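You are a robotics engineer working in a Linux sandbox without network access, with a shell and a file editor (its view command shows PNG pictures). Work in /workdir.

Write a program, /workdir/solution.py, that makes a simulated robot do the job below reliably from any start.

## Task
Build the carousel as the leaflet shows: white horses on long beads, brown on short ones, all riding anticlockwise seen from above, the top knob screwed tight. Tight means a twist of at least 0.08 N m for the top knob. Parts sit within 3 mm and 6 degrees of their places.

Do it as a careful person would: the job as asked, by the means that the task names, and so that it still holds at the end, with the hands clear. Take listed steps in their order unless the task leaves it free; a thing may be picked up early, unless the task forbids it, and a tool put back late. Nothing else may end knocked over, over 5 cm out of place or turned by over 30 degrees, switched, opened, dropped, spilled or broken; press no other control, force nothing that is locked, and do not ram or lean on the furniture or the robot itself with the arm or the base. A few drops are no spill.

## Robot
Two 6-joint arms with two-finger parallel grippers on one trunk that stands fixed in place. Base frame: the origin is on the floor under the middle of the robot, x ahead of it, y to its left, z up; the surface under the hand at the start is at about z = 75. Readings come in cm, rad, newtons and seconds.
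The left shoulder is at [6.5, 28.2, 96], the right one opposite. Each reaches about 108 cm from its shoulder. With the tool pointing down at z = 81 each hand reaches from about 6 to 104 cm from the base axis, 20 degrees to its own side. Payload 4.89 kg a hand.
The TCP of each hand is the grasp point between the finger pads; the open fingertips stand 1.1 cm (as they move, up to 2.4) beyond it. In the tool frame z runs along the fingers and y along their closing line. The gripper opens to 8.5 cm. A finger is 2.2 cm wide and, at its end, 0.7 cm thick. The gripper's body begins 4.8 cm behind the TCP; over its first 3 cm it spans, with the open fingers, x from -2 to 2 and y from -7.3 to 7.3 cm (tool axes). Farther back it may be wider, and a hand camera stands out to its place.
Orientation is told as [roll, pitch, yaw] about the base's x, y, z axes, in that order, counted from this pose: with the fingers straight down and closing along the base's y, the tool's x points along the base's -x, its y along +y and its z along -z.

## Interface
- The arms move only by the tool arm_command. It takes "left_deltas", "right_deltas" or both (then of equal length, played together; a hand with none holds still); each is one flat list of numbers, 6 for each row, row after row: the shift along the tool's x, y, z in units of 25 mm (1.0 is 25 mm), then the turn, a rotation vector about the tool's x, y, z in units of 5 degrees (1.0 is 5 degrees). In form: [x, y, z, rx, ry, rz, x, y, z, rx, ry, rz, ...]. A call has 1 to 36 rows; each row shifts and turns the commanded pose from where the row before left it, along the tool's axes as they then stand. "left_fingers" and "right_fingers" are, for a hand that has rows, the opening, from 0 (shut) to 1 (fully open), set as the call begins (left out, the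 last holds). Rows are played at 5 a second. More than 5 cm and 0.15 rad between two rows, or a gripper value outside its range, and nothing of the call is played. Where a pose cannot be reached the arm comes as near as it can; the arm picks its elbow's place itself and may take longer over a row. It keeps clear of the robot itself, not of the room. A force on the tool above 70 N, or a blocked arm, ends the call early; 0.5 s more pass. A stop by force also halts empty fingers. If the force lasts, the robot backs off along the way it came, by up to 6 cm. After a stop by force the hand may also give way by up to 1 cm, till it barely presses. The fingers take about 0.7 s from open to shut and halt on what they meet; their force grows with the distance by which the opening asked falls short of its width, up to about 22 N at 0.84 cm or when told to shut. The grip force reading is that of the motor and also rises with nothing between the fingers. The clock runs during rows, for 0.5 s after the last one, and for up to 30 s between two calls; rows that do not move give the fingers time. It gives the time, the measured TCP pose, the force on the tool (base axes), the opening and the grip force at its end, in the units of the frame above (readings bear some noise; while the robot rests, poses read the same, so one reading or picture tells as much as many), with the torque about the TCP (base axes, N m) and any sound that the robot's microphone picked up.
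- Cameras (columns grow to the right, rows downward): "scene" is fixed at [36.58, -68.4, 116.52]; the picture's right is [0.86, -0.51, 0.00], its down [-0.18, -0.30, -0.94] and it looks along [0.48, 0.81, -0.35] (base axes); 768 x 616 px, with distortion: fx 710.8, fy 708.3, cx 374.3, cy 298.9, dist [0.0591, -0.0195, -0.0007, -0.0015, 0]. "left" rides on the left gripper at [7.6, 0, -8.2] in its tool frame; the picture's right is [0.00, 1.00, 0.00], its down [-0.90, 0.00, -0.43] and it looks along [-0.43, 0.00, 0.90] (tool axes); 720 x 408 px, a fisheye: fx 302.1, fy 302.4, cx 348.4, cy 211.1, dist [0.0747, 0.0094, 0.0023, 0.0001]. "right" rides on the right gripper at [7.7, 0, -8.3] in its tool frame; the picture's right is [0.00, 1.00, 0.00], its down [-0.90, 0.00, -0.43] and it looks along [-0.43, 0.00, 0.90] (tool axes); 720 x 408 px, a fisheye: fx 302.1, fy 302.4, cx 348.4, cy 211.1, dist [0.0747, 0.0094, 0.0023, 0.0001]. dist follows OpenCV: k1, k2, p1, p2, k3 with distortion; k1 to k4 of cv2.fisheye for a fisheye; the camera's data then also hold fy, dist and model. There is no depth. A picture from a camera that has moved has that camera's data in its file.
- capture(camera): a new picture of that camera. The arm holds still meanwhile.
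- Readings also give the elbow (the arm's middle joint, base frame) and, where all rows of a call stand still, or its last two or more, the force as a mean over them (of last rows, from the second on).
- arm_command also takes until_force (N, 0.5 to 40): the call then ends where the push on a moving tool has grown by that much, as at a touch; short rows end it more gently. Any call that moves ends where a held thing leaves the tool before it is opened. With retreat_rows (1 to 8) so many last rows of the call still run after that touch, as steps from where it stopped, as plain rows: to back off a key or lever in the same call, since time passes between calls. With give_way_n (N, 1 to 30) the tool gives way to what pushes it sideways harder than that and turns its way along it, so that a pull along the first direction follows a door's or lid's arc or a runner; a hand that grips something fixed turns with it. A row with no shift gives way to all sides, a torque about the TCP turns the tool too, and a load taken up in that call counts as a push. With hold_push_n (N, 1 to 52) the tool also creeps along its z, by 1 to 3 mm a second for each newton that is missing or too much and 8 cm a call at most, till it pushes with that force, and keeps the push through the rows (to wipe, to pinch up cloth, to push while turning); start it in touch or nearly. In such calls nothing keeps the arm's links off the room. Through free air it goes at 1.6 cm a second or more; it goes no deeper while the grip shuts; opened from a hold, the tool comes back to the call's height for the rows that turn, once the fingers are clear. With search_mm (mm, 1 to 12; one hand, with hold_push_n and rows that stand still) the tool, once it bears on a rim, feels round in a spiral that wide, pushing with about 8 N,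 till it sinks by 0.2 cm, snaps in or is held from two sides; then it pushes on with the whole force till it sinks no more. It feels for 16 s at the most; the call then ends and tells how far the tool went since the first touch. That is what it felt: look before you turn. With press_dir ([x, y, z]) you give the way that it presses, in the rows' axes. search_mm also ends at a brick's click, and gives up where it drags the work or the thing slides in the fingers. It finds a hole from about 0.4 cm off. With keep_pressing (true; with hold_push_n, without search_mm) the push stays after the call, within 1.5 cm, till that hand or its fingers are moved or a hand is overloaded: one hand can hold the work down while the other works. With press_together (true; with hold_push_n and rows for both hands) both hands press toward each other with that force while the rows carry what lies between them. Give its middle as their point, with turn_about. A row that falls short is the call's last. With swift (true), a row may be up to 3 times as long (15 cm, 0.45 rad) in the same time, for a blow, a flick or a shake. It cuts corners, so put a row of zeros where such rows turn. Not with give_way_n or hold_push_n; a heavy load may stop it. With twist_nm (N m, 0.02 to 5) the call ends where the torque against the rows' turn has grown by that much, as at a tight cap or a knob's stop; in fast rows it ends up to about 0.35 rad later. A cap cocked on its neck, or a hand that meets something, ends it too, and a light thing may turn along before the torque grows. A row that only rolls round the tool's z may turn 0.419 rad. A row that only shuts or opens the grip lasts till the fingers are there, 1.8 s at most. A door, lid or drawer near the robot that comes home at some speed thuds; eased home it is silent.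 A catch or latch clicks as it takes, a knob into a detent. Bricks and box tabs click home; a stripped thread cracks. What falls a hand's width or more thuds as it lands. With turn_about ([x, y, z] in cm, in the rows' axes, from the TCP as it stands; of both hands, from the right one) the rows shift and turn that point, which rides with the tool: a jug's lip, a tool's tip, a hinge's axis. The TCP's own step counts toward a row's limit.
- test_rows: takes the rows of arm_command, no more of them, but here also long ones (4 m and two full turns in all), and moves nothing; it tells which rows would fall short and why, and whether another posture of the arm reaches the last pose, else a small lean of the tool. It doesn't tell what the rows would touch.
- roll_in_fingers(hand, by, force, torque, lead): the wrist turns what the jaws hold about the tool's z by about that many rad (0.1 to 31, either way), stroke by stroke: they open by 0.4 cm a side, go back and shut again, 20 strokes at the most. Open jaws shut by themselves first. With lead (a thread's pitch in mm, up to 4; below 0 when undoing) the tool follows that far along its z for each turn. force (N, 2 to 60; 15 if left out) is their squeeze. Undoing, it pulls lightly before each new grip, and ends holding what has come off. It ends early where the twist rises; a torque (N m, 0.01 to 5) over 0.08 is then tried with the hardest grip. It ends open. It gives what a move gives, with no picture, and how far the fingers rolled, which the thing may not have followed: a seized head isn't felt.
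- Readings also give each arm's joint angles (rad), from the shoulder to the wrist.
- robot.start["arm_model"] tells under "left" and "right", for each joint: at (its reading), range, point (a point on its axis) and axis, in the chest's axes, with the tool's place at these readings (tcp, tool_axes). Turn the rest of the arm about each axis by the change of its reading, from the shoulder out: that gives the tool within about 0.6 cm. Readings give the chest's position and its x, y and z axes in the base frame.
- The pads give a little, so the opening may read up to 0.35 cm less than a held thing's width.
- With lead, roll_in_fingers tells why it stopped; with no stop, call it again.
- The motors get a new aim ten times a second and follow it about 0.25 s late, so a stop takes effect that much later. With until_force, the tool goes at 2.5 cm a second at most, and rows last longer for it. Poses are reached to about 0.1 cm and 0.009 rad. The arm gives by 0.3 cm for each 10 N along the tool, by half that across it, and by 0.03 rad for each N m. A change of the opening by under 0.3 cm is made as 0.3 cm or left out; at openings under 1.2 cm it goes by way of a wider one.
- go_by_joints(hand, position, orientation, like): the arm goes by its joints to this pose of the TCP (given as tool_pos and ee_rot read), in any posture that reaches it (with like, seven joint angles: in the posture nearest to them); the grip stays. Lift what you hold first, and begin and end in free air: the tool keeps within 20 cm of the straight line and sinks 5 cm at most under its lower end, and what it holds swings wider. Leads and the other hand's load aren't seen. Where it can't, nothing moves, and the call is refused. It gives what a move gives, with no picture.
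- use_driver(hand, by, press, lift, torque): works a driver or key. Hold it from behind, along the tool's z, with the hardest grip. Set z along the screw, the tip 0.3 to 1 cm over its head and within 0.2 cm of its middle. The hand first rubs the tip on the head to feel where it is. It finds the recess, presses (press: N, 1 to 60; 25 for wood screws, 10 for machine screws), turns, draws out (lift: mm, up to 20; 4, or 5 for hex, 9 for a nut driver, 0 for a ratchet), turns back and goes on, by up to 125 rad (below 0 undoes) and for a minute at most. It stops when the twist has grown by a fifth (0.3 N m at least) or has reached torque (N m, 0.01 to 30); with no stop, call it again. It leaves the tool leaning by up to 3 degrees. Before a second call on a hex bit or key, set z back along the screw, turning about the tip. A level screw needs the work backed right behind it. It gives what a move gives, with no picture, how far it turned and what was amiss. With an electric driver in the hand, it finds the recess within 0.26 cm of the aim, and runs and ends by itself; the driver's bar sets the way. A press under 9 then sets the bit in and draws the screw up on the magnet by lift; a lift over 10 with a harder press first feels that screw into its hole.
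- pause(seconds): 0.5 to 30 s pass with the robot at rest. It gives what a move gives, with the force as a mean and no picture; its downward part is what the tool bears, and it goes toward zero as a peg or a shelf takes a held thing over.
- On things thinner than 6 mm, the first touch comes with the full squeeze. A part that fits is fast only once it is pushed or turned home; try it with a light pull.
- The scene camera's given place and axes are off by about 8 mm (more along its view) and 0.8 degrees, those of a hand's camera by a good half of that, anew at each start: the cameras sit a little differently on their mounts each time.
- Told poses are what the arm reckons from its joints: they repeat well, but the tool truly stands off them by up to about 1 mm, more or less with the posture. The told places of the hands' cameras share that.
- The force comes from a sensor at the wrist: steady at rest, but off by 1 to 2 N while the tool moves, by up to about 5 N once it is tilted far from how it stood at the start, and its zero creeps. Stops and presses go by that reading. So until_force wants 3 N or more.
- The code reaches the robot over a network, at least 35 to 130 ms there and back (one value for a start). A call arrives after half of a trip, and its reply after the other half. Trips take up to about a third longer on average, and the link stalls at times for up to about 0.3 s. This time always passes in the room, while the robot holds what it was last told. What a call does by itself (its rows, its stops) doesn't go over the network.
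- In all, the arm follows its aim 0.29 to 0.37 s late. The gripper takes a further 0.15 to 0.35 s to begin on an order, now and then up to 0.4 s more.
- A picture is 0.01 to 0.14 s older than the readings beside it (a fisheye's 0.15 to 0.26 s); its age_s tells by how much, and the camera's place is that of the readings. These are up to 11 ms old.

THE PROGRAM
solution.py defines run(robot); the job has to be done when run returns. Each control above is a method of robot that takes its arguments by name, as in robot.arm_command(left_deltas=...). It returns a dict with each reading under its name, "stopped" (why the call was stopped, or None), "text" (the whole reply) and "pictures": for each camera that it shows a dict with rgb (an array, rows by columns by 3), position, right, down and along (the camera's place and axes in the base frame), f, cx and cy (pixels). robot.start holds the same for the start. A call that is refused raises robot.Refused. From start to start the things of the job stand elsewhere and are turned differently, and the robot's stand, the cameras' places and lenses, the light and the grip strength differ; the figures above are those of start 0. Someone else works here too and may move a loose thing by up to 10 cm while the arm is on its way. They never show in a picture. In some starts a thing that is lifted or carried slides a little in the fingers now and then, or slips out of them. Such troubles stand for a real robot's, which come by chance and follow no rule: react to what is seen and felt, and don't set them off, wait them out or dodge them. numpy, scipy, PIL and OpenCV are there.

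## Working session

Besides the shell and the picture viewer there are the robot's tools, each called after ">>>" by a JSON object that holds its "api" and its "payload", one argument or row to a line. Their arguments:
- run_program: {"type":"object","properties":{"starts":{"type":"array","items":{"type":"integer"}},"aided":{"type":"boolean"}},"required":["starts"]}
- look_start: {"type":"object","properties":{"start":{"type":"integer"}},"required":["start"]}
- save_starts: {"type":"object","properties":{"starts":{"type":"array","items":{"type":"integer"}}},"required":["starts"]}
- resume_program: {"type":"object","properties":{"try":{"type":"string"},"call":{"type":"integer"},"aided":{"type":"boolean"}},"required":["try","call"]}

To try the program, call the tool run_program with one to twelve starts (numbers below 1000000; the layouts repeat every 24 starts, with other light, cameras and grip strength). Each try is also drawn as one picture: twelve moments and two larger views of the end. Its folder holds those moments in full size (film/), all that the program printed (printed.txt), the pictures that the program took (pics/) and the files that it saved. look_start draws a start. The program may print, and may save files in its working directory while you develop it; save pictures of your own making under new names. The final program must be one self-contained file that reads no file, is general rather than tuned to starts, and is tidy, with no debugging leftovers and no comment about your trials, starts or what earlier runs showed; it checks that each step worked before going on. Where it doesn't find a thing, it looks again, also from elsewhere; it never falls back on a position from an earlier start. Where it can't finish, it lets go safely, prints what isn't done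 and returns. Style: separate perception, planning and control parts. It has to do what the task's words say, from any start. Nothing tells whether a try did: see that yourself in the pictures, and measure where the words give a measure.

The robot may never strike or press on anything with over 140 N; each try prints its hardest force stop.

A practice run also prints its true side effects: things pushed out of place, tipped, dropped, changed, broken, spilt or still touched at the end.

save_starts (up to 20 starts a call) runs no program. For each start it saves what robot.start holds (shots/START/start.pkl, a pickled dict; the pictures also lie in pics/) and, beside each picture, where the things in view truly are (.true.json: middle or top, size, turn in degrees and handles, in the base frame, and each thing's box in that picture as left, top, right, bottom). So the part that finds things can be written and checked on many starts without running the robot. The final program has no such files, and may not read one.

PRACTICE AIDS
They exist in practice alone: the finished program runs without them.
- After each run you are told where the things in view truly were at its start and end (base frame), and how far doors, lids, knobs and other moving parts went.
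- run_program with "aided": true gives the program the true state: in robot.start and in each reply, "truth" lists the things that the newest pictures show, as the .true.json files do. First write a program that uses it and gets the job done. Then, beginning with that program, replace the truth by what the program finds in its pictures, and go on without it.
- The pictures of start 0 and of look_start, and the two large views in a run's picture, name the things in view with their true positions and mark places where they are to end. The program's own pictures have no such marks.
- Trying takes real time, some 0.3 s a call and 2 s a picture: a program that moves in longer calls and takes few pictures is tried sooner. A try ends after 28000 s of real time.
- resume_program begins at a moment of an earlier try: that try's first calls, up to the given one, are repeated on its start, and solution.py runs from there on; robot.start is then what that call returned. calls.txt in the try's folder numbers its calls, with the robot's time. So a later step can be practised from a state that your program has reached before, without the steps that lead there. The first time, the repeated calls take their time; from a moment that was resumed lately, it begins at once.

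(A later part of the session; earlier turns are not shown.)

```bash
cd /workdir; cat src/00_head.py src/10_geometry.py src/20_kit.py src/50_planning.py
```

```text
"""Build the toy carousel with two arms and their hand cameras. Lengths are in cm, angles in rad."""

import contextlib
import functools
import itertools
from dataclasses import dataclass, field

import cv2
import numpy as np
from scipy import ndimage
from scipy.optimize import least_squares
from scipy.spatial.transform import Rotation
# =============================================================================
# GEOMETRY: frames, the kinematics of the arms and the shape of the gripper
# =============================================================================

RANDOM = np.random.default_rng(0)
UP = np.array([0.0, 0.0, 1.0])
SIDES = {"left": 1, "right": -1}
TOOL_DOWN = np.diag([-1.0, 1.0, -1.0])

SHOULDER = np.array([6.0, 42.0, 96.0])
UPPER_ARM, FOREARM, WRIST_SIDE, WRIST_LINK, TOOL_LENGTH = 42.5, 39.2, 13.4, 10.0, 24.2
JOINT_LOW = np.array([-2.9, -1.6, 0.3, -1.1, 0.35, -3.02])
JOINT_HIGH = np.array([2.9, 1.9, 2.7, 4.7, 2.8, 3.02])
FULL_OPENING, PAD_HALF = 8.5, 1.1


def unit(v):
    return v / (np.linalg.norm(v, axis=-1, keepdims=True) + 1e-12)


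def wrap(angle, period=2 * np.pi):
    return (angle + period / 2) % period - period / 2


def frame(position=(0.0, 0.0, 0.0), rotation=np.eye(3)):
    """Homogeneous transforms; leading axes of the arguments broadcast."""
    position, rotation = np.asarray(position, float), np.asarray(rotation, float)
    out = np.zeros(np.broadcast_shapes(position.shape[:-1], rotation.shape[:-2]) + (4, 4))
    out[..., :3, :3], out[..., :3, 3], out[..., 3, 3] = rotation, position, 1.0
    return out


def origin(pose):
    return pose[..., :3, 3]


def axis(pose, index):
    return pose[..., :3, index]


def inverse(pose):
    back = np.swapaxes(pose[..., :3, :3], -1, -2)
    return frame(-(back @ pose[..., :3, 3:])[..., 0], back)


def apply(pose, points):
    """Points (n, 3) seen from the outer frame of one pose or of many."""
    return np.asarray(points, float) @ np.swapaxes(pose[..., :3, :3], -1, -2) + pose[..., None, :3, 3]


def shifted(pose, offset):
    return frame(origin(pose) + offset, pose[..., :3, :3])


def rotation_of(vector):
    vector = np.array(vector, float)
    return Rotation.from_rotvec(vector.reshape(-1, 3)).as_matrix().reshape(vector.shape + (3,))


def rotation_vector(rotation):
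    return Rotation.from_matrix(rotation.reshape(-1, 3, 3)).as_rotvec().reshape(rotation.shape[:-1])


def about(direction, angle):
    return rotation_of(np.multiply.outer(angle, np.asarray(direction, float)))


def turned(pose, centre, rotation):
    """The pose after a rotation, given in base axes, about a point."""
    return frame(centre - rotation @ centre, rotation) @ pose


def swing_between(a, b):
    """The least rotation that takes direction a to direction b."""
    normal = np.cross(a, b)
    return rotation_of(unit(normal) * np.arctan2(np.linalg.norm(normal), a @ b))


def bearing(vector):
    return np.arctan2(vector[..., 1], vector[..., 0])


def angle_between(a, b):
    return np.arccos(np.clip((unit(a) * unit(b)).sum(-1), -1.0, 1.0))


def tool_rotation(azimuth, tilt):
    """Fingers closing level, camera toward the azimuth; a positive tilt points the fingers that way."""
    return about(UP, azimuth) @ about((0, -1, 0), tilt) @ about(UP, np.pi) @ TOOL_DOWN


def arm_plane(side, first_joint):
    heading = -SIDES[side] * first_joint
    cos, sin, zero = np.cos(heading), np.sin(heading), np.zeros_like(heading)
    return np.stack([cos, sin, zero], -1), np.stack([-sin, cos, zero], -1) * SIDES[side]


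def joints_for(side, tool):
    """Joint angles (elbow up) for tool poses, and how far they stay inside their ranges."""
    sign = SIDES[side]
    along = axis(tool, 2)
    wrist = origin(tool) - TOOL_LENGTH * along - SHOULDER * (1, sign, 1)
    offset = np.arcsin(np.minimum(1.0, WRIST_SIDE / np.linalg.norm(wrist[..., :2], axis=-1)))
    q1 = -sign * bearing(wrist) - offset
    ahead, outward = arm_plane(side, q1)
    pitch = np.arctan2(-(along * ahead).sum(-1), -along[..., 2])
    reach = (wrist * ahead).sum(-1) - WRIST_LINK * np.cos(pitch)
    height = wrist[..., 2] + WRIST_LINK * np.sin(pitch)
    bend = (reach ** 2 + height ** 2 - UPPER_ARM ** 2 - FOREARM ** 2) / (2 * UPPER_ARM * FOREARM)
    q3 = np.arccos(np.clip(bend, -1.0, 1.0))
    q2 = np.arctan2(reach, height) - np.arctan2(FOREARM * np.sin(q3), UPPER_ARM + FOREARM * np.cos(q3))
    q5 = np.pi / 2 + np.arcsin(np.clip((along * outward).sum(-1), -1.0, 1.0))
    unrolled = np.sin(pitch)[..., None] * UP - np.cos(pitch)[..., None] * ahead
    q6 = -sign * np.arctan2((axis(tool, 0) * np.cross(along, unrolled)).sum(-1), (axis(tool, 0) * unrolled).sum(-1))
    joints = np.stack([q1, q2, q3, q2 + q3 - pitch, q5, q6], -1)
    return joints, np.minimum(joints - JOINT_LOW, JOINT_HIGH - joints).min(-1)


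def arm_chain(side, joints):
    """Tool poses for joint angles, and the links as (start, end, radius)."""
    q1, q2, q3, q4, q5, q6 = (joints[..., i:i + 1] for i in range(6))
    ahead, outward = arm_plane(side, q1[..., 0])
    shoulder = SHOULDER * (1, SIDES[side], 1) + 0 * ahead
    elbow = shoulder + UPPER_ARM * (np.sin(q2) * ahead + np.cos(q2) * UP)
    forearm_end = elbow + FOREARM * (np.sin(q2 + q3) * ahead + np.cos(q2 + q3) * UP)
    pitch = q2 + q3 - q4
    link = np.cos(pitch) * ahead - np.sin(pitch) * UP
    along = -(np.sin(pitch) * ahead + np.cos(pitch) * UP) * np.sin(q5) - outward * np.cos(q5)
    across = -link * np.cos(q6) + SIDES[side] * np.cross(along, link) * np.sin(q6)
    knee = forearm_end - WRIST_SIDE * outward
    wrist = knee + WRIST_LINK * link
    tool = frame(wrist + TOOL_LENGTH * along, np.stack([across, np.cross(along, across), along], -1))
    links = [(elbow - 13.8 * outward, elbow, 5.5), (elbow, forearm_end, 4.0),
             (forearm_end + 2 * outward, knee, 4.0), (knee - link, wrist + link, 4.0)]
    return tool, links


def spin_between(start, goal):
    return rotation_vector(goal[:3, :3] @ start[:3, :3].T)


def between(start, goal, share):
    """The pose, or the poses, a share of the straight way from start to goal."""
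    shift, spin = (np.multiply.outer(share, whole) for whole in (origin(goal) - origin(start), spin_between(start, goal)))
    return frame(origin(start) + shift, rotation_of(spin) @ start[:3, :3])


def straight(start, goal, step=4.0, turn=0.12):
    """Evenly spaced poses on the straight way from start (left out) to goal."""
    needed = max(np.linalg.norm(origin(goal) - origin(start)) / step, np.linalg.norm(spin_between(start, goal)) / turn)
    return between(start, goal, np.linspace(0, 1, 1 + max(1, int(np.ceil(needed))))[1:])


def circling(start, centre, angle, turn=0.06):
    """Poses that carry start round the vertical through centre."""
    count = max(1, int(np.ceil(abs(angle) / turn)))
    return turned(start, centre, about(UP, angle * np.arange(1, count + 1) / count))


def swinging(side, start, goal, step=4.0, turn=0.135):
    """Poses from start (left out) to goal with all joints moving evenly."""
    first, last = joints_for(side, start)[0], joints_for(side, goal)[0]
    fine = arm_chain(side, np.linspace(first, last, 41))[0]
    shifts = np.linalg.norm(np.diff(origin(fine), axis=0), axis=1)
    spins = np.linalg.norm(rotation_vector((inverse(fine[:-1]) @ fine[1:])[:, :3, :3]), axis=1)
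    count = max(1, int(np.ceil(40 * max(shifts.max() / step, spins.max() / turn))))
    return arm_chain(side, np.linspace(first, last, count + 1)[1:])[0]


def fingertip(opening):
    """How far the fingertips stand beyond the TCP."""
    return np.sqrt(5.71 ** 2 - (opening / 2 - 0.49) ** 2) - 3.2


def balls_along(start, end, radius, margin, half_width=0.0):
    """Balls (x, y, z, radius + margin) that fill a bar of the tool, which may be wide along x."""
    start, end = np.array(start, float), np.array(end, float)
    line = np.linspace(start, end, 2 + int(np.linalg.norm(end - start) / (0.45 + 0.6 * radius)))
    spread = max(0.0, half_width - radius)
    across = np.linspace(-spread, spread, 1 + int(np.ceil(2 * spread / (0.5 + 0.6 * radius))))
    return [(x + dx, y, z, radius + margin) for x, y, z in line for dx in across]


@functools.lru_cache(maxsize=64)
def gripper_balls(opening):
    half, tip = opening / 2, fingertip(opening)
    pin = (0, np.interp(opening, (2, 5), (5.9, 6.3)), np.interp(opening, (2, 5, 8.5), (-6.4, -7.2, -8.4)))
    finger = [(x, half + y, tip, 0.1) for x in (-PAD_HALF, PAD_HALF) for y in (0, 0.7)]
    finger += balls_along((0, half + 0.35, tip - 0.35), (0, half + 0.35, tip - 3.4), 0.35, 0.1, PAD_HALF)
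    finger += balls_along((0, half + 0.7, tip - 1.2), (0, half + 0.7, tip - 3.6), 0.6, 0.15)
    finger += balls_along((0, half + 0.9, tip - 4.45), (0, half + 2.3, tip - 4.45), 0.75, 0.2, 1.35)
    finger += balls_along((0, 1.27, -7.7), (0, half + 0.8, tip - 4.6), 0.6, 0.2, 1.95)
    finger += balls_along((0, half + 2.5, tip - 4.8), pin, 0.7, 0.25, 1.5)
    finger += balls_along(pin, (0, 3.5, -9.5), 1.3, 0.3)
    body = balls_along((0, -1.6, -5.6), (0, 1.6, -5.6), 0.8, 0.2, 1.6)
    body += balls_along((0, -2.4, -8.2), (0, 2.4, -8.2), 2.0, 0.3)
    body += balls_along((0, 0, -11.5), (0, 0, -24), 3.95, 0.4)
    body += balls_along((-4.3, 0, -9.3), (-4.3, 0, -10.8), 2.0, 0.3)
    body += balls_along((3.7, 0, -12), (7, 0, -10.5), 0.7, 0.2)
    body += balls_along((8.1, -0.7, -9.7), (8.1, 0.7, -9.7), 1.5, 0.3)
    body += [(x, y, z, 0.35) for x, z in ((8.8, -8.15), (6.2, -9.2), (7.6, -11.3), (9.9, -10.2)) for y in (-1.4, 0, 1.4)]
    finger = np.array(finger)
    return np.vstack([finger, finger * (1, -1, 1, 1), body])
# =============================================================================
# THE KIT: shapes of the parts and of the board that they come on
# =============================================================================

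TABLE_TOP, BOARD_TOP = 75.0, 75.9
BOARD_LOW, BOARD_HIGH = np.array([-24.0, -40.0]), np.array([10.0, 40.0])
SPINDLE_TOP, SOCKET_FLOOR, SOCKET_TOP = 18.2, 0.8, 2.2
SOCKETS = frame(rotation=about(UP, np.radians([0, 90, 180, 270]))) @ frame((5.2, 0, 0))


class Solid:
    """An anticlockwise profile, swept round z as (r, z) or, given a thickness, drawn out along y as (x, z)."""
    CELL = 0.02

    def __init__(self, colour, profile, thickness=None, at=(0, 0, 0)):
        self.colour, self.thickness, self.at = colour, thickness, np.array(at, float)
        self.profile = np.array(profile, float)
        self.corner, self.far_corner = self.profile.min(0) - self.CELL, self.profile.max(0) + self.CELL
        mask = np.zeros(((self.far_corner - self.corner) / self.CELL).astype(int)[::-1] + 2, np.uint8)
        cv2.fillPoly(mask, [np.round((self.profile - self.corner) / self.CELL).astype(np.int32)], 1)
        self.field = (ndimage.distance_transform_edt(1 - mask) - ndimage.distance_transform_edt(mask)).T * self.CELL
        (x0, z0), (x1, z1) = self.profile.min(0), self.profile.max(0)
        self.low = self.at + ((x0, -thickness / 2, z0) if thickness else (-x1, -x1, z0))
        self.high = self.at + ((x1, thickness / 2, z1) if thickness else (x1, x1, z1))

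    def distance(self, points):
        x, y, z = np.moveaxis(points - self.at, -1, 0)
        flat = np.stack([x if self.thickness else np.hypot(x, y), z], -1)
        inner = np.clip(flat, self.corner, self.far_corner)
        cell = ((inner - self.corner) / self.CELL + 0.5).astype(int)
        depth = self.field[cell[..., 0], cell[..., 1]]
        beside = np.abs(y) - self.thickness / 2 if self.thickness else np.full(x.shape, -np.inf)
        outside = ((flat - inner) ** 2).sum(-1) + np.maximum(depth, 0) ** 2 + np.maximum(beside, 0) ** 2
        return np.sqrt(outside) + np.minimum(np.maximum(depth, beside), 0)

    def edges(self, eye, spacing):
        """Points where an outline may lie as seen from eye, with tangents and outward normals: (n, 3, 3)."""
        found = []
        lifted = np.insert(self.profile, 1, 0.0, axis=1)
        runs = np.roll(lifted, -1, 0) - lifted
        normals = unit(np.cross((0, 1, 0), runs))
        sideways = np.array([0.0, 1.0, 0.0])
        for start, run, normal, before in zip(lifted, runs, normals, np.roll(normals, 1, 0)):
            count = int(np.ceil(np.linalg.norm(run) / spacing))
            line = start + run * (np.arange(count)[:, None] + 0.5) / count
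            convex = before @ run < 0
            if self.thickness:
                found += [(p + side * self.thickness / 2, run, normal + side) for side in (sideways, -sideways) for p in line]
                ys = np.linspace(-0.35, 0.35, 1 + int(self.thickness / spacing)) * self.thickness
                found += [(start + y * sideways, sideways, normal + before) for y in ys if convex]
                continue
            if convex and start[0] > 0:
                turns = about(UP, np.linspace(0, 2 * np.pi, int(np.clip(6.3 * start[0] / spacing, 14, 90)), endpoint=False))
                found += list(np.array([start, sideways, normal + before]) @ turns.transpose(0, 2, 1))
            view = eye - self.at
            grazing = (normal @ start - normal[2] * view[2]) / (normal[0] * np.hypot(*view[:2]) + 1e-9)
            if normal[0] > 0.1 and abs(run[2]) > 0.25 and abs(grazing) < 1:
                for turn in about(UP, bearing(view) + np.arccos(grazing) * np.array([1, -1])):
                    found += [np.array([p, run, normal]) @ turn.T for p in line]
        found = np.array(found)
        found[:, 0] += self.at
        return found


def tube(colour, bore, radius, bottom, top, chamfer=0.0, at=(0, 0, 0)):
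    rim = [(radius, bottom), (radius, top)]
    if chamfer:
        rim = [(radius - chamfer, bottom), (radius, bottom + chamfer), (radius, top - chamfer), (radius - chamfer, top)]
    return Solid(colour, [(bore, bottom), *rim, (bore, top)], at=at)


def horse(colour):
    rear = [(-2.22, 0), (-1.5, 0), (-1.15, 1.5), (-0.44, 1.5), (-0.44, 3.3), (-1.8, 3.45), (-2.22, 3.4)]
    front = [(0.44, 1.5), (1.15, 1.5), (1.4, 0), (2.1, 0), (2.2, 3.0), (2.4, 4.0), (3.2, 3.9), (3.2, 4.4),
             (2.3, 5.2), (2.0, 5.6), (1.67, 5.2), (1.35, 3.93), (0.8, 3.3), (0.44, 3.3)]
    flank = [(-0.6, 1.5), (0.6, 1.5), (0.6, 3.3), (-0.6, 3.3)]
    tail = [(-2.9, 1.25), (-2.43, 2.3), (-2.1, 3.4), (-2.62, 3.25), (-2.92, 2.1)]
    return ([Solid(colour, rear, 1.5), Solid(colour, front, 1.5)]
            + [Solid(colour, plate, 0.3, (0, y, 0)) for plate in (flank, tail) for y in (-0.6, 0.6)])


@dataclass
class Pinch:
    """A way to hold a part: the point between the pads and the part's width there."""
    centre: tuple
    width: float
    closing: tuple = None       # None: any line across a round part
    floor: float = 0.0          # the pads stay above this height on the part
    depth: float = 1.0          # from the fingertips to the centre
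    cost: float = 0.0


@dataclass(eq=False)
class Kind:
    """A shape with z along its hole and the origin at its foot."""
    name: str
    solids: list
    pinches: list = field(default_factory=list)
    count: int = 1
    period: float = 0.0         # the turn about z that leaves it looking the same; 0 if any does
< truncated lines 316-448 >
...one else self.socket(socket)
        return foot @ frame(MATINGS[kind].seat * UP, about(UP, np.pi / 2 + HORSE_LAG * self.turn_to_come))

    def mount(self, thing, socket):
        thing.loose = False
        self.carousel.append(thing)
        if socket is not None:
            self.stacks[socket].append(thing)

    def unmount(self, thing, socket):
        thing.loose = True
        self.carousel.remove(thing)
        if socket is not None:
            self.stacks[socket].remove(thing)

    def move_carousel(self, shift=(0, 0, 0), turn=0.0):
        motion = shifted(turned(np.eye(4), self.centre, about(UP, turn)), np.multiply(shift, (1, 1, 0)))
        for thing in self.carousel:
            thing.pose = motion @ thing.pose @ frame(rotation=about(UP, 0.0 if thing.kind.round else -HORSE_LAG * turn))
        self.turn_to_come -= turn

    @contextlib.contextmanager
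    def turned_by(self, turn):
        """For a while, the world as it would be after a turn of the deck."""
        self.move_carousel(turn=turn)
        yield
        self.move_carousel(turn=-turn)

    def off_board(self, points):
        """Signed level distance of points from the board's outline."""
        local = apply(inverse(self.board), points)[..., :2]
        return np.maximum(BOARD_LOW - local, local - BOARD_HIGH).max(-1)

    def ground(self, points):
        """The height of what a loose part would rest on at these points."""
        radius, top = (7.5, MATINGS[DECK].seat + SOCKET_FLOOR) if self.of(DECK, loose=False) else (6.0, 1.85)
        on_carousel = np.linalg.norm((points - self.centre)[..., :2], axis=-1) < radius
        return np.where(self.off_board(points) < 0, BOARD_TOP + top * on_carousel, TABLE_TOP)
# =============================================================================
# PLANNING: clearance, grasps and routes
# =============================================================================

PAD_GAP, AMPLE, LIFT = 0.22, 1.5, 2.6
AZIMUTHS = np.radians(np.arange(-180, 180, 12))
TILTS = np.radians([-45, -38, -30, -15, 0, 15, 30, 38, 45, 50, 55, 60])


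def load_balls(kind, in_hand):
    """Balls, in the tool's frame, that fill a held part."""
    step = 0.8 if kind.high[0] < 4 else 1.3
    spans = [np.linspace(low + 0.3, high - 0.3, 2 + int((high - low - 0.6) / step)) for low, high in zip(kind.low, kind.high)]
    grid = np.stack(np.meshgrid(*spans), -1).reshape(-1, 3)
    depth = kind.distance(grid)
    shell = grid[(depth < 0.1) & (depth > -step)]
    return np.c_[apply(in_hand, shell), np.full(len(shell), 0.45)]


def clearances(world, side, tools, balls, skip=()):
    """Room between the arm and the ground and each thing, (poses, things + 1); negative if out of reach."""
    joints, slack = joints_for(side, tools)
    things = [t for t in world.things if t not in skip]
    room = np.full((len(tools), len(things) + 1), AMPLE)
    room[slack <= 0] = -9.0
    able = np.nonzero(slack > 0)[0]
    if not len(able):
        return room
    points, radii = [apply(tools[able], balls[:, :3])], [balls[:, 3]]
    for (start, end, radius), count in zip(arm_chain(side, joints[able])[1], (2, 10, 6, 5)):
        points.append(np.linspace(start, end, count, axis=1))
        radii.append(np.full(count, radius + 0.8))
    points, radii = np.concatenate(points, 1), np.concatenate(radii)
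    beside, above = world.off_board(points), points[..., 2] - BOARD_TOP
    to_board = np.where((beside > 0) & (above > 0), np.hypot(beside, above), np.maximum(beside, above))
    room[able, 0] = (np.minimum(to_board, points[..., 2] - TABLE_TOP) - radii).min(1)
    reach = radii[:, None] + AMPLE
    poses, corners = np.array([t.pose for t in things]), np.array([(t.kind.low, t.kind.high) for t in things])
    middles, halves = apply(poses, corners).mean(1), (np.abs(poses[:, :3, :3]) * np.diff(corners, axis=1) / 2).sum(2)
    overlap = ((points.min(0) - reach < (middles + halves)[:, None]) & (points.max(0) + reach > (middles - halves)[:, None])).all(2)
    for index in np.nonzero(overlap.any(1))[0]:
        near = np.nonzero(overlap[index])[0]
        rows, cols = np.nonzero((np.abs(points[:, near] - middles[index]) < halves[index] + reach[near]).all(2))
        if len(rows):
            np.minimum.at(room[:, index + 1], able[rows], things[index].distance(points[rows, near[cols]]) - radii[near[cols]])
    return room


def crowding(world, side, tools, balls, skip=(), sweep=np.zeros((1, 3))):
    """Cost of tool poses, each swept through some offsets: infinite if one touches a thing or is out of reach."""
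    swept = shifted(tools[:, None], sweep)
    joints, slack = joints_for(side, swept)
    slack, live = slack.min(1), np.nonzero(slack.min(1) > 0)[0]
    strain = (0.6 * (joints[:, 0, 4] - np.pi / 2) ** 2 + 2 * np.maximum(0, 0.8 - joints[..., 2].min(1))
              + 0.05 * np.maximum(0, -SIDES[side] * tools[:, 1, 3] - 8))
    room = clearances(world, side, swept[live, 0], balls, skip)
    live, room = live[room.min(1) > 0], room[room.min(1) > 0]
    if len(live) and swept.shape[1] > 1:
        rest = clearances(world, side, swept[live, 1:].reshape(-1, 4, 4), balls, skip)
        room = np.minimum(room, rest.reshape(len(live), swept.shape[1] - 1, -1).min(1))
    cost = np.full(len(tools), np.inf)
    tight = np.where(room > 0, np.exp(-np.abs(room) / 0.35) - np.exp(-AMPLE / 0.35), np.inf)
    cost[live] = np.maximum(tight, 0).sum(1) + np.exp(-slack[live] / 0.04) + strain[live]
    return cost


def way_out(world, side, tool, opening):
    """For open fingers round a part: the cheapest straight way in and out, as cost and offset."""
    along = axis(tool, 2)
    ways = 4.5 * unit(np.array([UP - along, -along, UP, 0.25 * UP - unit(along * (1, 1, 0))]))
    sweep = ways[:, None] * np.linspace(0, 1, 6)[:, None]
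    costs = crowding(world, side, np.array([tool] * len(ways)), gripper_balls(opening), sweep=sweep) + 0.05 * np.arange(len(ways))
    return costs.min(), ways[costs.argmin()]


@dataclass
class Grasp:
    side: str
    pinch: Pinch
    tool: np.ndarray
    opening: float
    cost: float
    way: np.ndarray = None


def pinch_poses(world, thing, pinch):
    """Tool poses that take this pinch, with the pads clear of the ground now and once the part stands."""
    rotation, centre = thing.pose[:3, :3], apply(thing.pose, [pinch.centre])[0]
    if pinch.closing is None and thing.upright:
        lines = [about(UP, azimuth)[:, 1] for azimuth in AZIMUTHS]
    else:
        line = unit(np.cross(UP, rotation[:, 2])) if pinch.closing is None else rotation @ pinch.closing
        lines = [line, -line] if abs(line[2]) < 0.4 else []
    tools = []
    tip = fingertip(pinch.width)
    for line, tilt in itertools.product(lines, TILTS):
        level = tool_rotation(bearing(line) + np.pi / 2, tilt)
        aim = swing_between(level[:, 1], line * np.sign(line @ level[:, 1])) @ level
        corners = centre + np.array([(x, 0, pinch.depth) for x in (-PAD_HALF, PAD_HALF)]) @ aim.T
        shift = np.zeros(3)
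        if not thing.upright and aim[:, 2] @ rotation[:, 2] < -0.5:
            shift += rotation[:, 2] * max(0.0, 0.1 + pinch.floor - apply(inverse(thing.pose), corners)[:, 2].min())
        floor = world.ground(centre[None])[0] if not thing.upright else thing.pose[2, 3] + pinch.floor
        sag = abs(line[2]) * (pinch.width / 2 + 1.5)
        shift += UP * max(0.0, floor + PAD_GAP + sag - (corners + shift)[:, 2].min())
        tools.append(frame(centre + shift - (tip - pinch.depth) * aim[:, 2], aim))
    return np.array(tools).reshape(-1, 4, 4)


def find_grasps(world, thing, wanted):
    """The grasps with room for the open fingers, among those that wanted(tools in the part's frame, pinch) allows."""
    grasps = []
    for pinch in thing.kind.pinches:
        tools = pinch_poses(world, thing, pinch)
        tools = tools[wanted(inverse(thing.pose) @ tools, pinch)]
        for side, (spare, penalty) in itertools.product(SIDES, ((1.5, 0.0), (0.8, 1.0))):
            costs = crowding(world, side, tools, gripper_balls(pinch.width + spare)) + penalty + pinch.cost
            grasps += [Grasp(side, pinch, tool, pinch.width + spare, cost) for tool, cost in zip(tools, costs) if cost < np.inf]
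    return grasps


def close_on(thing, tips):
    """For pads whose ends are at these poses: the tool centred on the part, the width held, and the grip's flaws."""
    local = apply(inverse(tips) @ thing.pose, thing.kind.skin).astype(np.float32)
    between = (np.abs(local[..., 0]) < PAD_HALF) & (local[..., 2] < 0) & (local[..., 2] > -3.6)
    contacts = []
    for sign in (1, -1):
        outward = np.where(between, sign * local[..., 1], -9.0)
        touching = between & (outward > outward.max(1, keepdims=True) - 0.08)
        contacts.append((local * touching[..., None]).sum(1) / np.maximum(1, touching.sum(1))[:, None])
    contacts = np.array(contacts)
    span, centre = contacts[0] - contacts[1], contacts.mean(0)
    widths = np.clip(span[:, 1] + 0.05, 0.5, 8.0)
    hold = np.minimum(PAD_HALF - np.abs(contacts[..., 0]), -contacts[..., 2]).min(0)
    flaws = 6 * np.maximum(0, 0.55 - hold) + 12 * (span[:, 0] ** 2 + span[:, 2] ** 2) / widths ** 2 + 5 * np.maximum(0, widths - 5.4)
    tools = tips @ frame(centre * (0, 1, 0) - fingertip(widths)[:, None] * UP)
    return tools, widths, apply(inverse(thing.pose) @ tips, centre[:, None])[:, 0], flaws


def search_grasps(world, thing, side):
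    """Grasps of any make for a part in an awkward place, found by trial and refinement."""
    def tips_of(trials):
        lean = about(UP, trials[:, 0]) @ about((1, 0, 0), trials[:, 2])
        return frame(thing.middle + trials[:, 3:], lean @ tool_rotation(0.0, trials[:, 1]))

    scale = np.array([1.0, 0.6, 0.25, *[0.45 * thing.kind.radius] * 3])
    trials = RANDOM.normal(size=(30000, 6)) * scale * (9, 1, 1, 1, 1, 1)
    for blur in (0.25, 0.18, 0.12, 0.08, 0.05, 0.03, 0.0):
        tips = tips_of(trials)
        slack = joints_for(side, shifted(tips @ frame(-2 * UP), np.array([[0 * UP], [(LIFT + 1) * UP]])))[1].min(0)
        kept = np.nonzero((slack > 0.02) & (tips[:, 2, 3] > world.ground(origin(tips)) + 0.3))[0][:3000]
        tools, widths, centres, flaws = close_on(thing, tips[kept])
        costs, openings = np.full(len(kept), np.inf), np.round(2 * widths + 2.4) / 2
        for opening in np.unique(openings[flaws < 3]):
            rows = np.nonzero((openings == opening) & (flaws < 3))[0][:150]
            room = clearances(world, side, tools[rows], gripper_balls(min(opening, FULL_OPENING))).min(1)
            costs[rows] = flaws[rows] + np.interp(room, (-9, 0.12, 0.5), (200, 2, 0)) + np.exp(-slack[kept[rows]] / 0.04)
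        elite = np.argsort(costs)[:min(40, np.isfinite(costs).sum())]
        best = trials[kept[elite]]
        trials = np.concatenate([best] + [best + blur * scale * RANDOM.normal(size=best.shape) for _ in range(15)])
    grasps = [Grasp(side, Pinch(tuple(centres[i]), widths[i]), tools[i], openings[i], 1 + flaws[i]) for i in elite if flaws[i] < 1.5]
    for grasp in grasps:
        grasp.cost += crowding(world, side, grasp.tool[None], gripper_balls(grasp.opening))[0]
    return [grasp for grasp in grasps if grasp.cost < np.inf]


def price_grasp(world, thing, grasp):
    """Finds a grasp's way in, and adds to its cost what that way and the lift take."""
    if grasp.way is None:
        static = crowding(world, grasp.side, grasp.tool[None], gripper_balls(grasp.opening))[0]
        cost, grasp.way = way_out(world, grasp.side, grasp.tool, grasp.opening)
        lift = crowding(world, grasp.side, grasp.tool[None], gripper_balls(grasp.pinch.width), [thing],
                        np.linspace(0, LIFT + 1, 4)[:, None] * UP)[0]
        grasp.cost += max(cost, lift) - static
    return grasp.cost


@dataclass
class Drop:
    """Where a held part goes: the tool's pose there, the height it comes down from, the way out."""
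    tool: np.ndarray
    part: np.ndarray
    rise: float
    opening: float
    way: np.ndarray
    cost: float


def find_drops(world, side, thing, in_hand, width, seats, rise, prices=0.0):
    """The best few ways to lower a held part from rise above onto one of the seats, and to let go of it."""
    tools = seats @ inverse(in_hand)
    column = np.linspace(0, rise, 2 + int(rise / 1.2))[:, None] * UP
    costs = prices + crowding(world, side, tools, gripper_balls(width), [thing], column)
    drops, before = [], thing.pose
    for index in np.argsort(costs)[:8]:
        thing.pose = seats[index]
        for spare, penalty in ((1.4, 0.0), (0.7, 1.0)) if costs[index] < np.inf and len(drops) < 3 else ():
            cost, way = way_out(world, side, tools[index], width + spare)
            if cost < np.inf:
                drops.append(Drop(tools[index], seats[index], rise, width + spare, way, costs[index] + cost + penalty))
                break
    thing.pose = before
    return drops


def raised(side, tool, height, back):
    """The tool lifted to a height and drawn toward its shoulder, or None if the arm can't."""
    inward = unit((SHOULDER * (1, SIDES[side], 1) - origin(tool)) * (1, 1, 0))
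    goal = shifted(tool, UP * max(0.0, height - tool[2, 3]) + back * inward)
    return goal if joints_for(side, goal)[1] > 0 else None


def refined(start, poses, step=1.0):
    return np.concatenate([straight(a, b, step, 0.05) for a, b in zip([start, *poses], poses)])


def find_route(world, side, start, goal, balls, skip=()):
    """Poses from start to goal: direct if there is room, else up, across and down with a halt at the corners."""
    ends = clearances(world, side, np.array([start, goal]), balls, skip)

    def is_free(first, poses, margin):
        fine = refined(first, poses)
        gaps = np.linalg.norm(origin(fine)[:, None] - np.array([origin(start), origin(goal)]), axis=2)
        needed = np.minimum(margin, (np.minimum(ends, margin) - 0.15 + 0.03 * gaps[..., None]).min(1))
        return (clearances(world, side, fine, balls, skip) > np.maximum(needed, -1.0)).all()

    for margin in (1.2, 0.3):
        for height, back in [(0, 0)] + [(h, b) for b in (0, 8, 16, 26) for h in (88, 93, 98, 104, 111)]:
            legs = []
            for end in (start, goal):
                tops = [raised(side, end, height, b) for b in (0, back)]
                ways = [straight(end, top, 2.5) for top in tops if top is not None]
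                legs.append(next((way for way in ways if is_free(end, way, margin)), None))
            if legs[0] is None or legs[1] is None:
                continue
            across = swinging(side, legs[0][-1], legs[1][-1])
            if is_free(legs[0][-1], across, margin):
                up, down = (np.concatenate([leg, leg[-1:]]) if np.abs(leg[-1] - end).max() > 1e-6 else leg[:0]
                            for leg, end in zip(legs, (start, goal)))
                return np.concatenate([up, across, down[:-1][::-1], [goal]])
    return None
```

```bash
cd /workdir; sed -n 95,240p src/20_kit.py
```

```text
    """A shape with z along its hole and the origin at its foot."""
    name: str
    solids: list
    pinches: list = field(default_factory=list)
    count: int = 1
    period: float = 0.0         # the turn about z that leaves it looking the same; 0 if any does
    reversible: bool = False    # the same either way up

    def __post_init__(self):
        self.low, self.high = np.min([s.low for s in self.solids], 0), np.max([s.high for s in self.solids], 0)
        self.middle, self.height = (self.low + self.high) / 2, self.high[2]
        self.radius = np.linalg.norm(self.high - self.middle)
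        self.colour, self.round = self.solids[0].colour, not self.solids[0].thickness

    def distance(self, points):
        return np.min([solid.distance(points) for solid in self.solids], 0)

    def skin(self):
        """Points strewn over the surface."""
        points = RANDOM.uniform(self.low - 0.05, self.high + 0.05, (60000, 3))
        return points[np.abs(self.distance(points)) < 0.04][:900]

    def resting(self, step):
        """Poses, a step of yaw apart, in which the part can rest on level ground with its middle over the origin."""
        stances = [(frame(-self.middle * (1, 1, 0)), self.period or step)]
        for roll in [] if self.high[0] > 4 else [np.pi / 2] if self.round else [np.pi / 2, -np.pi / 2]:
            lying = frame(self.high[1] * UP, about((1, 0, 0), roll)) @ frame(-self.middle)
            stances.append((lying, np.pi if self.reversible else 2 * np.pi))
        return np.concatenate([frame(rotation=about(UP, np.arange(0, span - 1e-6, step))) @ pose for pose, span in stances])

    def turn_between(self, a, b):
        """How far two poses differ in rotation, leaving out turns that change nothing."""
        tilt = angle_between(axis(a, 2), axis(b, 2))
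        spin = bearing(b[:3, :3].T @ swing_between(axis(a, 2), axis(b, 2)) @ axis(a, 0))
        return max(min(tilt, np.pi - tilt) if self.reversible else tilt, abs(wrap(spin, self.period)) if self.period else 0)


HORSE_PINCHES = [Pinch((-0.35, 0, 1.1), 5.1, closing=(1, 0, 0), depth=0.1), Pinch((0, 0, 2.4), 1.5, closing=(0, 1, 0))]
BASE = Kind("base", [tube("blue", 0, 6.0, 0, 1.85), tube("wood", 0, 0.5, 2.0, 17.1), tube("steel", 0, 0.3, 17.0, SPINDLE_TOP, 0.1)])
DECK = Kind("deck", [tube("yellow", 0.56, 7.5, 0, SOCKET_FLOOR), tube("yellow", 0.56, 1.6, 0.5, 3.4)]
            + [tube("wood", 0.44, 0.9, SOCKET_FLOOR, SOCKET_TOP, at=at) for at in origin(SOCKETS)],
            [Pinch((0, 0, 2.4), 3.2, floor=0.9)], period=np.pi / 2)
COLUMN = Kind("column", [tube("teal", 0.58, 1.35, 0, 8.4)], [Pinch((0, 0, 4.2), 2.7), Pinch((0, 0, 6.8), 2.7)],
              reversible=True)
POLE = Kind("pole", [tube("gold", 0, 0.4, 0, 10.6, 0.08)], count=4, reversible=True,
            pinches=[Pinch((0, 0, 5.0), 0.8), Pinch((0, 0, 7.0), 0.8, cost=0.3), Pinch((0, 0, 9.2), 0.8, cost=0.8)])
LONG_BEAD = Kind("long bead", [tube("red", 0.48, 0.9, 0, 3.0, 0.07)], [Pinch((0, 0, 1.8), 1.8)], count=2, reversible=True)
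SHORT_BEAD = Kind("short bead", [tube("purple", 0.48, 0.9, 0, 1.4, 0.07)], [Pinch((0, 0, 0.9), 1.8)], count=2, reversible=True)
WHITE_HORSE = Kind("white horse", horse("white"), HORSE_PINCHES, count=2, period=2 * np.pi)
BROWN_HORSE = Kind("brown horse", horse("brown"), HORSE_PINCHES, count=2, period=2 * np.pi)
CANOPY = Kind("canopy", [Solid("striped", [(1.4, 0), (7.7, 0), (7.7, 1.33), (1.4, 2.85)]),
                         tube("wood", 0.56, 1.4, 1.2, 4.35)], [Pinch((0, 0, 3.7), 2.8, floor=2.8)])
KNOB = Kind("knob", [Solid("gold", [(0, 0), (0.9, 0), (0.9, 1.0), (1.4, 1.5), (1.4, 2.5), (0.15, 3.8), (0, 3.8)])],
            [Pinch((0, 0, 2.0), 2.8)])
LOOSE_KINDS = [DECK, CANOPY, COLUMN, POLE, WHITE_HORSE, BROWN_HORSE, KNOB, LONG_BEAD, SHORT_BEAD]

OUTLINE = Kind("finished carousel", [tube("yellow", 0, 7.5, 2.2, 14.2), tube("wood", 0, 1.4, 0, SPINDLE_TOP)])
HOLDER = Kind("pole holder", [tube("wood", 0.44, 1.0, 0, 1.8)])
STOP = Kind("stop", [tube("wood", 0, 0.6, 0, 1.3)])
PEG = Kind("peg", [tube("wood", 0, 0.4, 0, 0.9)])
RAILS = Kind("rails", [Solid("wood", [(x, 0), (x + 0.6, 0), (x + 0.6, 0.6), (x, 0.6)], 4.5) for x in (-1.4, 0.8)])
SHEET = Kind("sheet", [Solid("white", [(0, -0.55), (0.26, -0.7), (14.9, 25.15), (14.64, 25.3)], 42)])
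LEAFLET = Kind("leaflet on its stand", [Solid("white", [(-0.1, -1), (16, -1), (16, 25.5), (14.6, 25.5), (-0.1, -0.5)], 43)])
FIXTURES = ([(HOLDER, -11, y) for y in (10, 15, 20, 25)] + [(PEG, -11, y) for y in (31, -10, -15, -20, -25)]
            + [(STOP, x, y) for x in (-4.8, 4.8) for y in (-4.8, 4.8)]
            + [(RAILS, x, y) for x in (-3.1, 5.0) for y in (-13, 13)] + [(LEAFLET, 15, 0)])


@dataclass
class Mating:
    """How a part goes on. Heights are above the base's foot."""
    seat: float             # of the part's foot when it is home
    entry: float            # where it meets the spindle, a socket or a pole
    mouth: float = 0.0      # the lower end of its hole, above its own foot
    lead: float = 0.7       # how far it goes in before it is surely guided
    tilts: tuple = (25, 62)  # of the tool, in degrees: the camera sees down the hole and the hand clears the shaft


MATINGS = {
    DECK: Mating(2.2, SPINDLE_TOP, lead=1.8, tilts=(48, 62)),
    COLUMN: Mating(5.6, SPINDLE_TOP, lead=1.8, tilts=(28, 62)),
    POLE: Mating(3.0, 4.4, tilts=(14, 62)),
    LONG_BEAD: Mating(4.4, 13.6, tilts=(36, 62)),
    SHORT_BEAD: Mating(4.4, 13.6, tilts=(36, 62)),
    WHITE_HORSE: Mating(5.9, 13.6, mouth=1.5, tilts=(36, 62)),
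    BROWN_HORSE: Mating(4.3, 13.6, mouth=1.5, tilts=(36, 62)),
    CANOPY: Mating(12.8, SPINDLE_TOP, mouth=1.2, lead=1.8),
    KNOB: Mating(17.9, SPINDLE_TOP, lead=0.45),
}
STACKS = [(POLE, LONG_BEAD, WHITE_HORSE), (POLE, SHORT_BEAD, BROWN_HORSE)] * 2
HORSE_LAG = 0.033       # the share of the deck's turn that a horse, loose on its pole, doesn't follow


@dataclass(eq=False)
class Thing:
    kind: Kind
    pose: np.ndarray
    loose: bool = True

    @property
    def middle(self):
        return apply(self.pose, [self.kind.middle])[0]

    @property
    def upright(self):
        return self.pose[2, 2] > 0.9

    def distance(self, points):
        return self.kind.distance(apply(inverse(self.pose), points))


class World:
    """What is known of the table: the board's place, every thing's pose and how far the carousel is built."""

    def __init__(self, base):
        self.board, self.base = base, Thing(BASE, base, loose=False)
        self.things = [self.base] + [Thing(kind, base @ frame((x, y, 0)), loose=False) for kind, x, y in FIXTURES]
        self.carousel, self.stacks = [self.base], [[] for _ in SOCKETS]
        self.turn_to_come = 0.0

    @property
    def centre(self):
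        return origin(self.base.pose)

    @property
    def deck(self):
        return self.of(DECK, loose=False)[0]

    def of(self, kind, loose=True):
        return [t for t in self.things if t.kind is kind and t.loose == loose]

    def socket(self, index):
        """A socket's place at the height of the base's foot, with x pointing outward."""
        return shifted(self.deck.pose @ SOCKETS[index], UP * (BOARD_TOP - self.deck.pose[2, 3]))

    def seat(self, kind, socket=None):
        """The pose of a part that is home; at a socket it will face anticlockwise once the deck has made its turn."""
        foot = self.base.pose if socket is None else self.socket(socket)
        return foot @ frame(MATINGS[kind].seat * UP, about(UP, np.pi / 2 + HORSE_LAG * self.turn_to_come))

    def mount(self, thing, socket):
        thing.loose = False
        self.carousel.append(thing)
        if socket is not None:
            self.stacks[socket].append(thing)
```

```bash
cd /workdir; cat src/55_steps.py
```

```text
# =============================================================================
# PLANNING: which part to take, how, and where to bring it
# =============================================================================

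HOVER, AWKWARD = 0.6, 2.5
WORK_BEARINGS = np.radians([135, 155, 180, 205, 225])
ASIDE, PARKED = ((58, 34, 108), 170, 0), ((53, 39, 108), -28, 28)
SURVEY = [((68, 22, 106), 170, 0), ((76, 24, 101), 80, 0), ((74, 28, 101), -22, 25), ((88, 24, 100), -25, 40), ((82, 7, 101), -38, 40)]


@dataclass
class Plan:
    thing: Thing
    pose: np.ndarray        # of the part, with the end up that is to be on top
    grasp: Grasp
    turn: float = 0.0       # of the deck, to be made first

    @property
    def cost(self):
        return self.grasp.cost + (1.5 + 0.8 * abs(self.turn) if self.turn else 0.0)


def tilt_in(part_frame_tools):
    return np.degrees(np.arctan2(part_frame_tools[..., 2, 0], -part_frame_tools[..., 2, 2]))


def fit_for_mating(kind):
    """A filter for the grasps from which a part can be put on directly."""
    low, high = MATINGS[kind].tilts

    def wanted(tools, pinch):
        from_outside = kind.round or (pinch.closing[0] == 1) & (tools[:, 1, 2] > 0)
        return (tilt_in(tools) > low) & (tilt_in(tools) < high) & from_outside
    return wanted


def fit_for_standing(tools, pinch):
    return (tilt_in(tools) > -47) & (tilt_in(tools) < 62)


def ways_to_take(world, thing, wanted=None, shunned=()):
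    """Pairs of a part's pose and a grasp; a lying part that is the same either way up has two poses."""
    flips = [0.0, np.pi] if thing.kind.reversible and not thing.upright else [0.0]
    ways = []
    for pose in turned(thing.pose, thing.middle, about(UP, flips)):
        posed = Thing(thing.kind, pose)
        grasps = find_grasps(world, posed, wanted) if wanted else [g for side in SIDES for g in search_grasps(world, posed, side)]
        ways += [(pose, grasp) for grasp in grasps if not any(np.abs(grasp.tool - tool).max() < 0.3 for tool in shunned)]
    return ways


def seats_for(world, kind, socket):
    """All poses that a part may have when it is home, and how far above them it has to come in."""
    spins = frame(rotation=about(UP, AZIMUTHS if kind.round else np.zeros(1)))
    return world.seat(kind, socket) @ spins, MATINGS[kind].entry - MATINGS[kind].seat + HOVER


def spare_places(world, thing):
    """Poses on free parts of the board where a part can be stood, the height to come in at, and their prices."""
    spots = apply(world.board, np.stack(np.meshgrid(np.arange(-20.0, 8), np.arange(-36.0, 37), [0.0]), -1).reshape(-1, 3))
    room = np.min([other.distance(spots + lift * UP) for other in world.things if other is not thing for lift in (0.4, 2.5)], 0)
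    costs = (0.5 * np.maximum(0, 7.5 - room) + 0.03 * np.abs(spots[:, 1] - thing.middle[1])
             + 0.04 * np.maximum(0, np.abs(spots[:, 1]) - 18) + 0.03 * np.abs(spots[:, 0] - 72))
    costs[(room < thing.kind.high[0] + 0.8) | (np.linalg.norm(spots - world.centre, axis=1) < 9.5 + thing.kind.high[0])] = np.inf
    stances, seats, prices = frame(rotation=about(UP, AZIMUTHS[::2])), [], []
    if not thing.upright and not thing.kind.round:
        lying = thing.kind.resting(np.radians(24))
        stances = np.concatenate([stances, lying[lying[:, 2, 2] < 0.9]])
    for _ in range(8):
        index = costs.argmin()
        seats += list(shifted(stances, spots[index]))
        prices += [costs[index]] * len(stances)
        costs[np.linalg.norm(spots - spots[index], axis=1) < 6] = np.inf
    seats, prices = np.array(seats), np.array(prices)
    return seats, 2.0, prices + (0.0 if thing.kind.round else np.minimum(7.0, cost_to_retake(world, thing, seats)))


def cost_to_retake(world, thing, poses):
    """For a horse set down in these poses, the cost of the grasp that takes it on to its pole."""
    pinch, standing = thing.kind.pinches[0], Thing(thing.kind, frame(UP * BOARD_TOP))
    holds = inverse(standing.pose) @ pinch_poses(world, standing, pinch)
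    hold = holds[fit_for_mating(thing.kind)(holds, pinch) & (np.round(tilt_in(holds)) == 50)][0]
    sweep = (poses[:, None, :3, :3] @ np.outer(np.linspace(0, 4.5, 3), unit(UP - axis(hold, 2)))[..., None])[..., 0]
    costs = [crowding(world, side, poses @ hold, gripper_balls(pinch.width + 2), [thing], sweep) for side in SIDES]
    return np.where(poses[:, 2, 2] > 0.9, np.min(costs, 0), np.inf)


def joint_travel(side, a, b):
    return np.abs(joints_for(side, a)[0] - joints_for(side, b)[0]).max(-1)


def best_drop(side, tool, drops):
    """Of some drops the cheapest for an arm that comes from this pose, and its cost."""
    costs = [drop.cost + 0.15 * joint_travel(side, tool, drop.tool) for drop in drops]
    return drops[np.argmin(costs)], min(costs)


def best_plan(world, plans, destination):
    """The plan that makes taking a part and setting it on one of destination()'s seats cheapest, and its cost."""
    best, best_cost, least_drop, drops = None, np.inf, np.inf, {}
    for bound, plan in sorted(((plan.cost, plan) for plan in plans), key=lambda entry: entry[0]):
        if bound + min(least_drop, 2.0) > best_cost - 0.2:
            break
        grasp, in_hand = plan.grasp, inverse(plan.grasp.tool) @ plan.pose
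        hold = np.round(in_hand[:3, 2:] if plan.thing.kind.round else in_hand[:3], 1)
        key = (plan.turn, grasp.side, id(grasp.pinch), *np.round(2 * hold[:, -1]), *hold[:, :-1].ravel())
        if key not in drops:
            with world.turned_by(plan.turn):
                drops[key] = find_drops(world, grasp.side, plan.thing, in_hand, grasp.pinch.width, *destination())
        if drops[key]:
            drop_cost = best_drop(grasp.side, grasp.tool, drops[key])[1]
            least_drop = min(least_drop, drop_cost)
            if bound + drop_cost < best_cost and price_grasp(world, plan.thing, grasp) < np.inf and plan.cost + drop_cost < best_cost:
                best, best_cost = plan, plan.cost + drop_cost
    return best, best_cost


def turn_to_front(world, socket, heading=np.pi):
    return wrap(heading - bearing(axis(world.socket(socket), 0)))


def plan_round(world):
    """The sockets in the order in which an anticlockwise turn brings them to the front, and about that turn's angle."""
    turns = [turn_to_front(world, socket, np.pi + 0.12) for socket in range(len(SOCKETS))]
    first = np.argmin(np.abs(turns))
    return [(first - step) % len(SOCKETS) for step in range(len(SOCKETS))], turns[first] + np.radians(232)


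def plan_mating(world, kind, socket, shunned=()):
    """A plan that takes a part of this kind straight to its seat, after a turn of the deck if need be; or None."""
    turns = [0.0]
    if socket is not None and any(world.stacks):
        turns = [0.0] * int(abs(turn_to_front(world, socket)) < 1.2) + list(turn_to_front(world, socket, WORK_BEARINGS))
    plans = [Plan(thing, pose, grasp, turn) for thing in world.of(kind)
             for pose, grasp in ways_to_take(world, thing, fit_for_mating(kind), shunned) for turn in turns]
    return best_plan(world, plans, lambda: seats_for(world, kind, socket))[0]


def plan_staging(world, thing, shunned=()):
    """A plan that sets a part down on a free place, from where it is easy to take; or None."""
    places, options = spare_places(world, thing), []
    for wanted in (fit_for_standing, None):
        plans = [Plan(thing, pose, grasp) for pose, grasp in ways_to_take(world, thing, wanted, shunned)]
        options.append(best_plan(world, plans, lambda: places))
        if options[-1][0] and options[-1][0].cost < AWKWARD:
            break
    return min(options, key=lambda option: option[1])[0]


def ease_of_taking(world, thing):
    """The cost of a part's cheapest plain grasp."""
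    cost = np.inf
    for grasp in sorted((grasp for _, grasp in ways_to_take(world, thing, fit_for_standing)), key=lambda grasp: grasp.cost):
        if grasp.cost < cost - 0.2:
            cost = min(cost, price_grasp(world, thing, grasp))
    return cost


def plan_clearing(world, shunned=()):
    """A plan that moves a part which is where the deck will turn, or which the carousel will cut off; or None."""
    outline = Thing(OUTLINE, world.base.pose, loose=False)
    for thing in [t for t in world.things if t.loose and t.kind not in (POLE, DECK, CANOPY)]:
        under = outline.distance(apply(thing.pose, thing.kind.skin)).min() < 0.3
        if under or thing.middle[0] > world.centre[0] and np.linalg.norm(thing.middle - world.centre) < 24:
            world.things.append(outline)
            later = np.inf if under else ease_of_taking(world, thing)
            world.things.remove(outline)
            plan = plan_staging(world, thing, shunned) if later > AWKWARD else None
            if plan and plan.cost < later - 0.5:
                return plan
    return None


def neighbours(world, things):
    """The small loose parts that stand round these things, nearest first."""
    gaps = {other: min(thing.distance(other.middle[None])[0] for thing in things) for other in world.things
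            if other.loose and other not in things and other.kind not in (POLE, DECK, CANOPY)}
    return sorted((other for other in gaps if gaps[other] < 14), key=gaps.get)


@dataclass
class Drag:
    """A turn of the deck by the top of one of its poles."""
    socket: int
    grasp: Grasp
    angle: float
    follow: float           # the share of the turn that the hand, and with it the pole, makes too


def drag_poses(world, socket, tool, angles, follow):
    twisted = turned(tool, origin(world.socket(socket)), about(UP, (follow - 1) * angles))
    return turned(twisted, world.centre, about(UP, angles))


def plan_drag(world, angle):
    """A drag that gives the deck as much of a turn as one grasp can, or None."""
    pinch = POLE.pinches[-1]
    opening = pinch.width + 1.5
    for share in (1.0, 0.5, 0.34, 0.2):
        steps, options = angle * share * np.linspace(0, 1, 7), []
        for (socket, stack), side, follow in itertools.product(enumerate(world.stacks), SIDES, (1.0, 0.5, 0.0)):
            if not stack or len(stack) == 3 and follow < 1:
                continue
            tools = pinch_poses(world, stack[0], pinch)
            tools = tools[np.isin(np.round(tilt_in(inverse(stack[0].pose) @ tools)), (30, 45))]
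            arcs = drag_poses(world, socket, tools[:, None], steps, follow)
            joints, slack = joints_for(side, shifted(arcs[:, :, None], np.array([0 * UP, 4 * UP])))
            arcs = arcs[(slack.min((1, 2)) > 0.04) & (np.abs(np.diff(joints, axis=1)).max((1, 2, 3)) < 1.0)]
            costs = np.zeros(len(arcs))
            for index, step in enumerate(steps):
                with world.turned_by(step):
                    costs = np.maximum(costs, crowding(world, side, arcs[:, index], gripper_balls(opening)))
            options += [(Drag(socket, Grasp(side, pinch, arc[0], opening, cost + 0.3 * len(stack)), steps[-1], follow), arc[-1])
                        for arc, cost in zip(arcs, costs) if cost < AWKWARD + 1 / share]
        for drag, end in sorted(options, key=lambda option: option[0].grasp.cost):
            cost, drag.grasp.way = way_out(world, drag.grasp.side, drag.grasp.tool, opening)
            with world.turned_by(drag.angle):
                if cost + way_out(world, drag.grasp.side, end, opening)[0] < np.inf:
                    return drag
    return None


def standoffs(hover, kind):
    """Tool poses back from the hover, from where the camera sees past the held part to its entry."""
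    back = -unit(axis(hover, 0) * (1, 1, 0))
    reach = 1.15 * kind.high[1] + 3.6
    return shifted(hover, [back * (reach - less) + rise * UP for less in (0.0, 1.3) for rise in (0.4, 2.0, 4.5, 8.0)])


def holding_upright(tool, in_hand, kind, seat):
    """The tool's pose next to this one that has the held part on the seat."""
    part = tool @ in_hand
    rotation = swing_between(axis(part, 2), axis(seat, 2)) @ part[:3, :3] if kind.round else seat[:3, :3]
    return frame(origin(seat), rotation) @ inverse(in_hand)


def dither(tool, attempt):
    """Level offsets to try round an entry, first along the camera's line of sight."""
    ahead = about(UP, attempt * np.pi / 4) @ unit(axis(tool, 0) * (1, 1, 0))
    across = np.cross(UP, ahead)
    return (0.14 + 0.05 * attempt) * np.array([0 * ahead, ahead, -ahead, across, -across])


def station(side, position, azimuth, tilt):
    """A pose given for the left hand, with angles in degrees, as it is for either hand."""
    return frame(np.multiply(position, (1, SIDES[side], 1)), tool_rotation(SIDES[side] * np.radians(azimuth), np.radians(tilt)))


def survey_stations(side, vary):
    """Poses from which one hand's camera sees its half of the table; vary moves them about."""
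    stations = []
    for position, azimuth, tilt in SURVEY:
        moved = station(side, position + RANDOM.uniform((-5, -4, 0), (0, 4, 3)), azimuth + RANDOM.uniform(-8, 8), tilt)
        stations.append(moved if vary and joints_for(side, moved)[1] > 0.03 else station(side, position, azimuth, tilt))
    return stations


def knob_tool(world, azimuth, height):
    return frame(world.centre * (1, 1, 0) + height * UP, tool_rotation(azimuth + np.pi, np.radians(-30)))


def plan_strokes(world, height):
    """The arm with the widest easy swing round the knob, and the azimuths where a stroke begins and ends."""
    azimuths, options = np.radians(np.arange(80, -81, -5)), []
    for side in SIDES:
        tools = np.array([knob_tool(world, azimuth, height) for azimuth in azimuths])
        easy = joints_for(side, shifted(tools[:, None], np.array([0 * UP, 4 * UP])))[1].min(1) > 0.1
        runs, count = ndimage.label(easy)
        for run in range(1, count + 1):
            span = azimuths[runs == run]
            options.append((len(span), side, span[0], span[-1]))
    return max(options)[1:]
```

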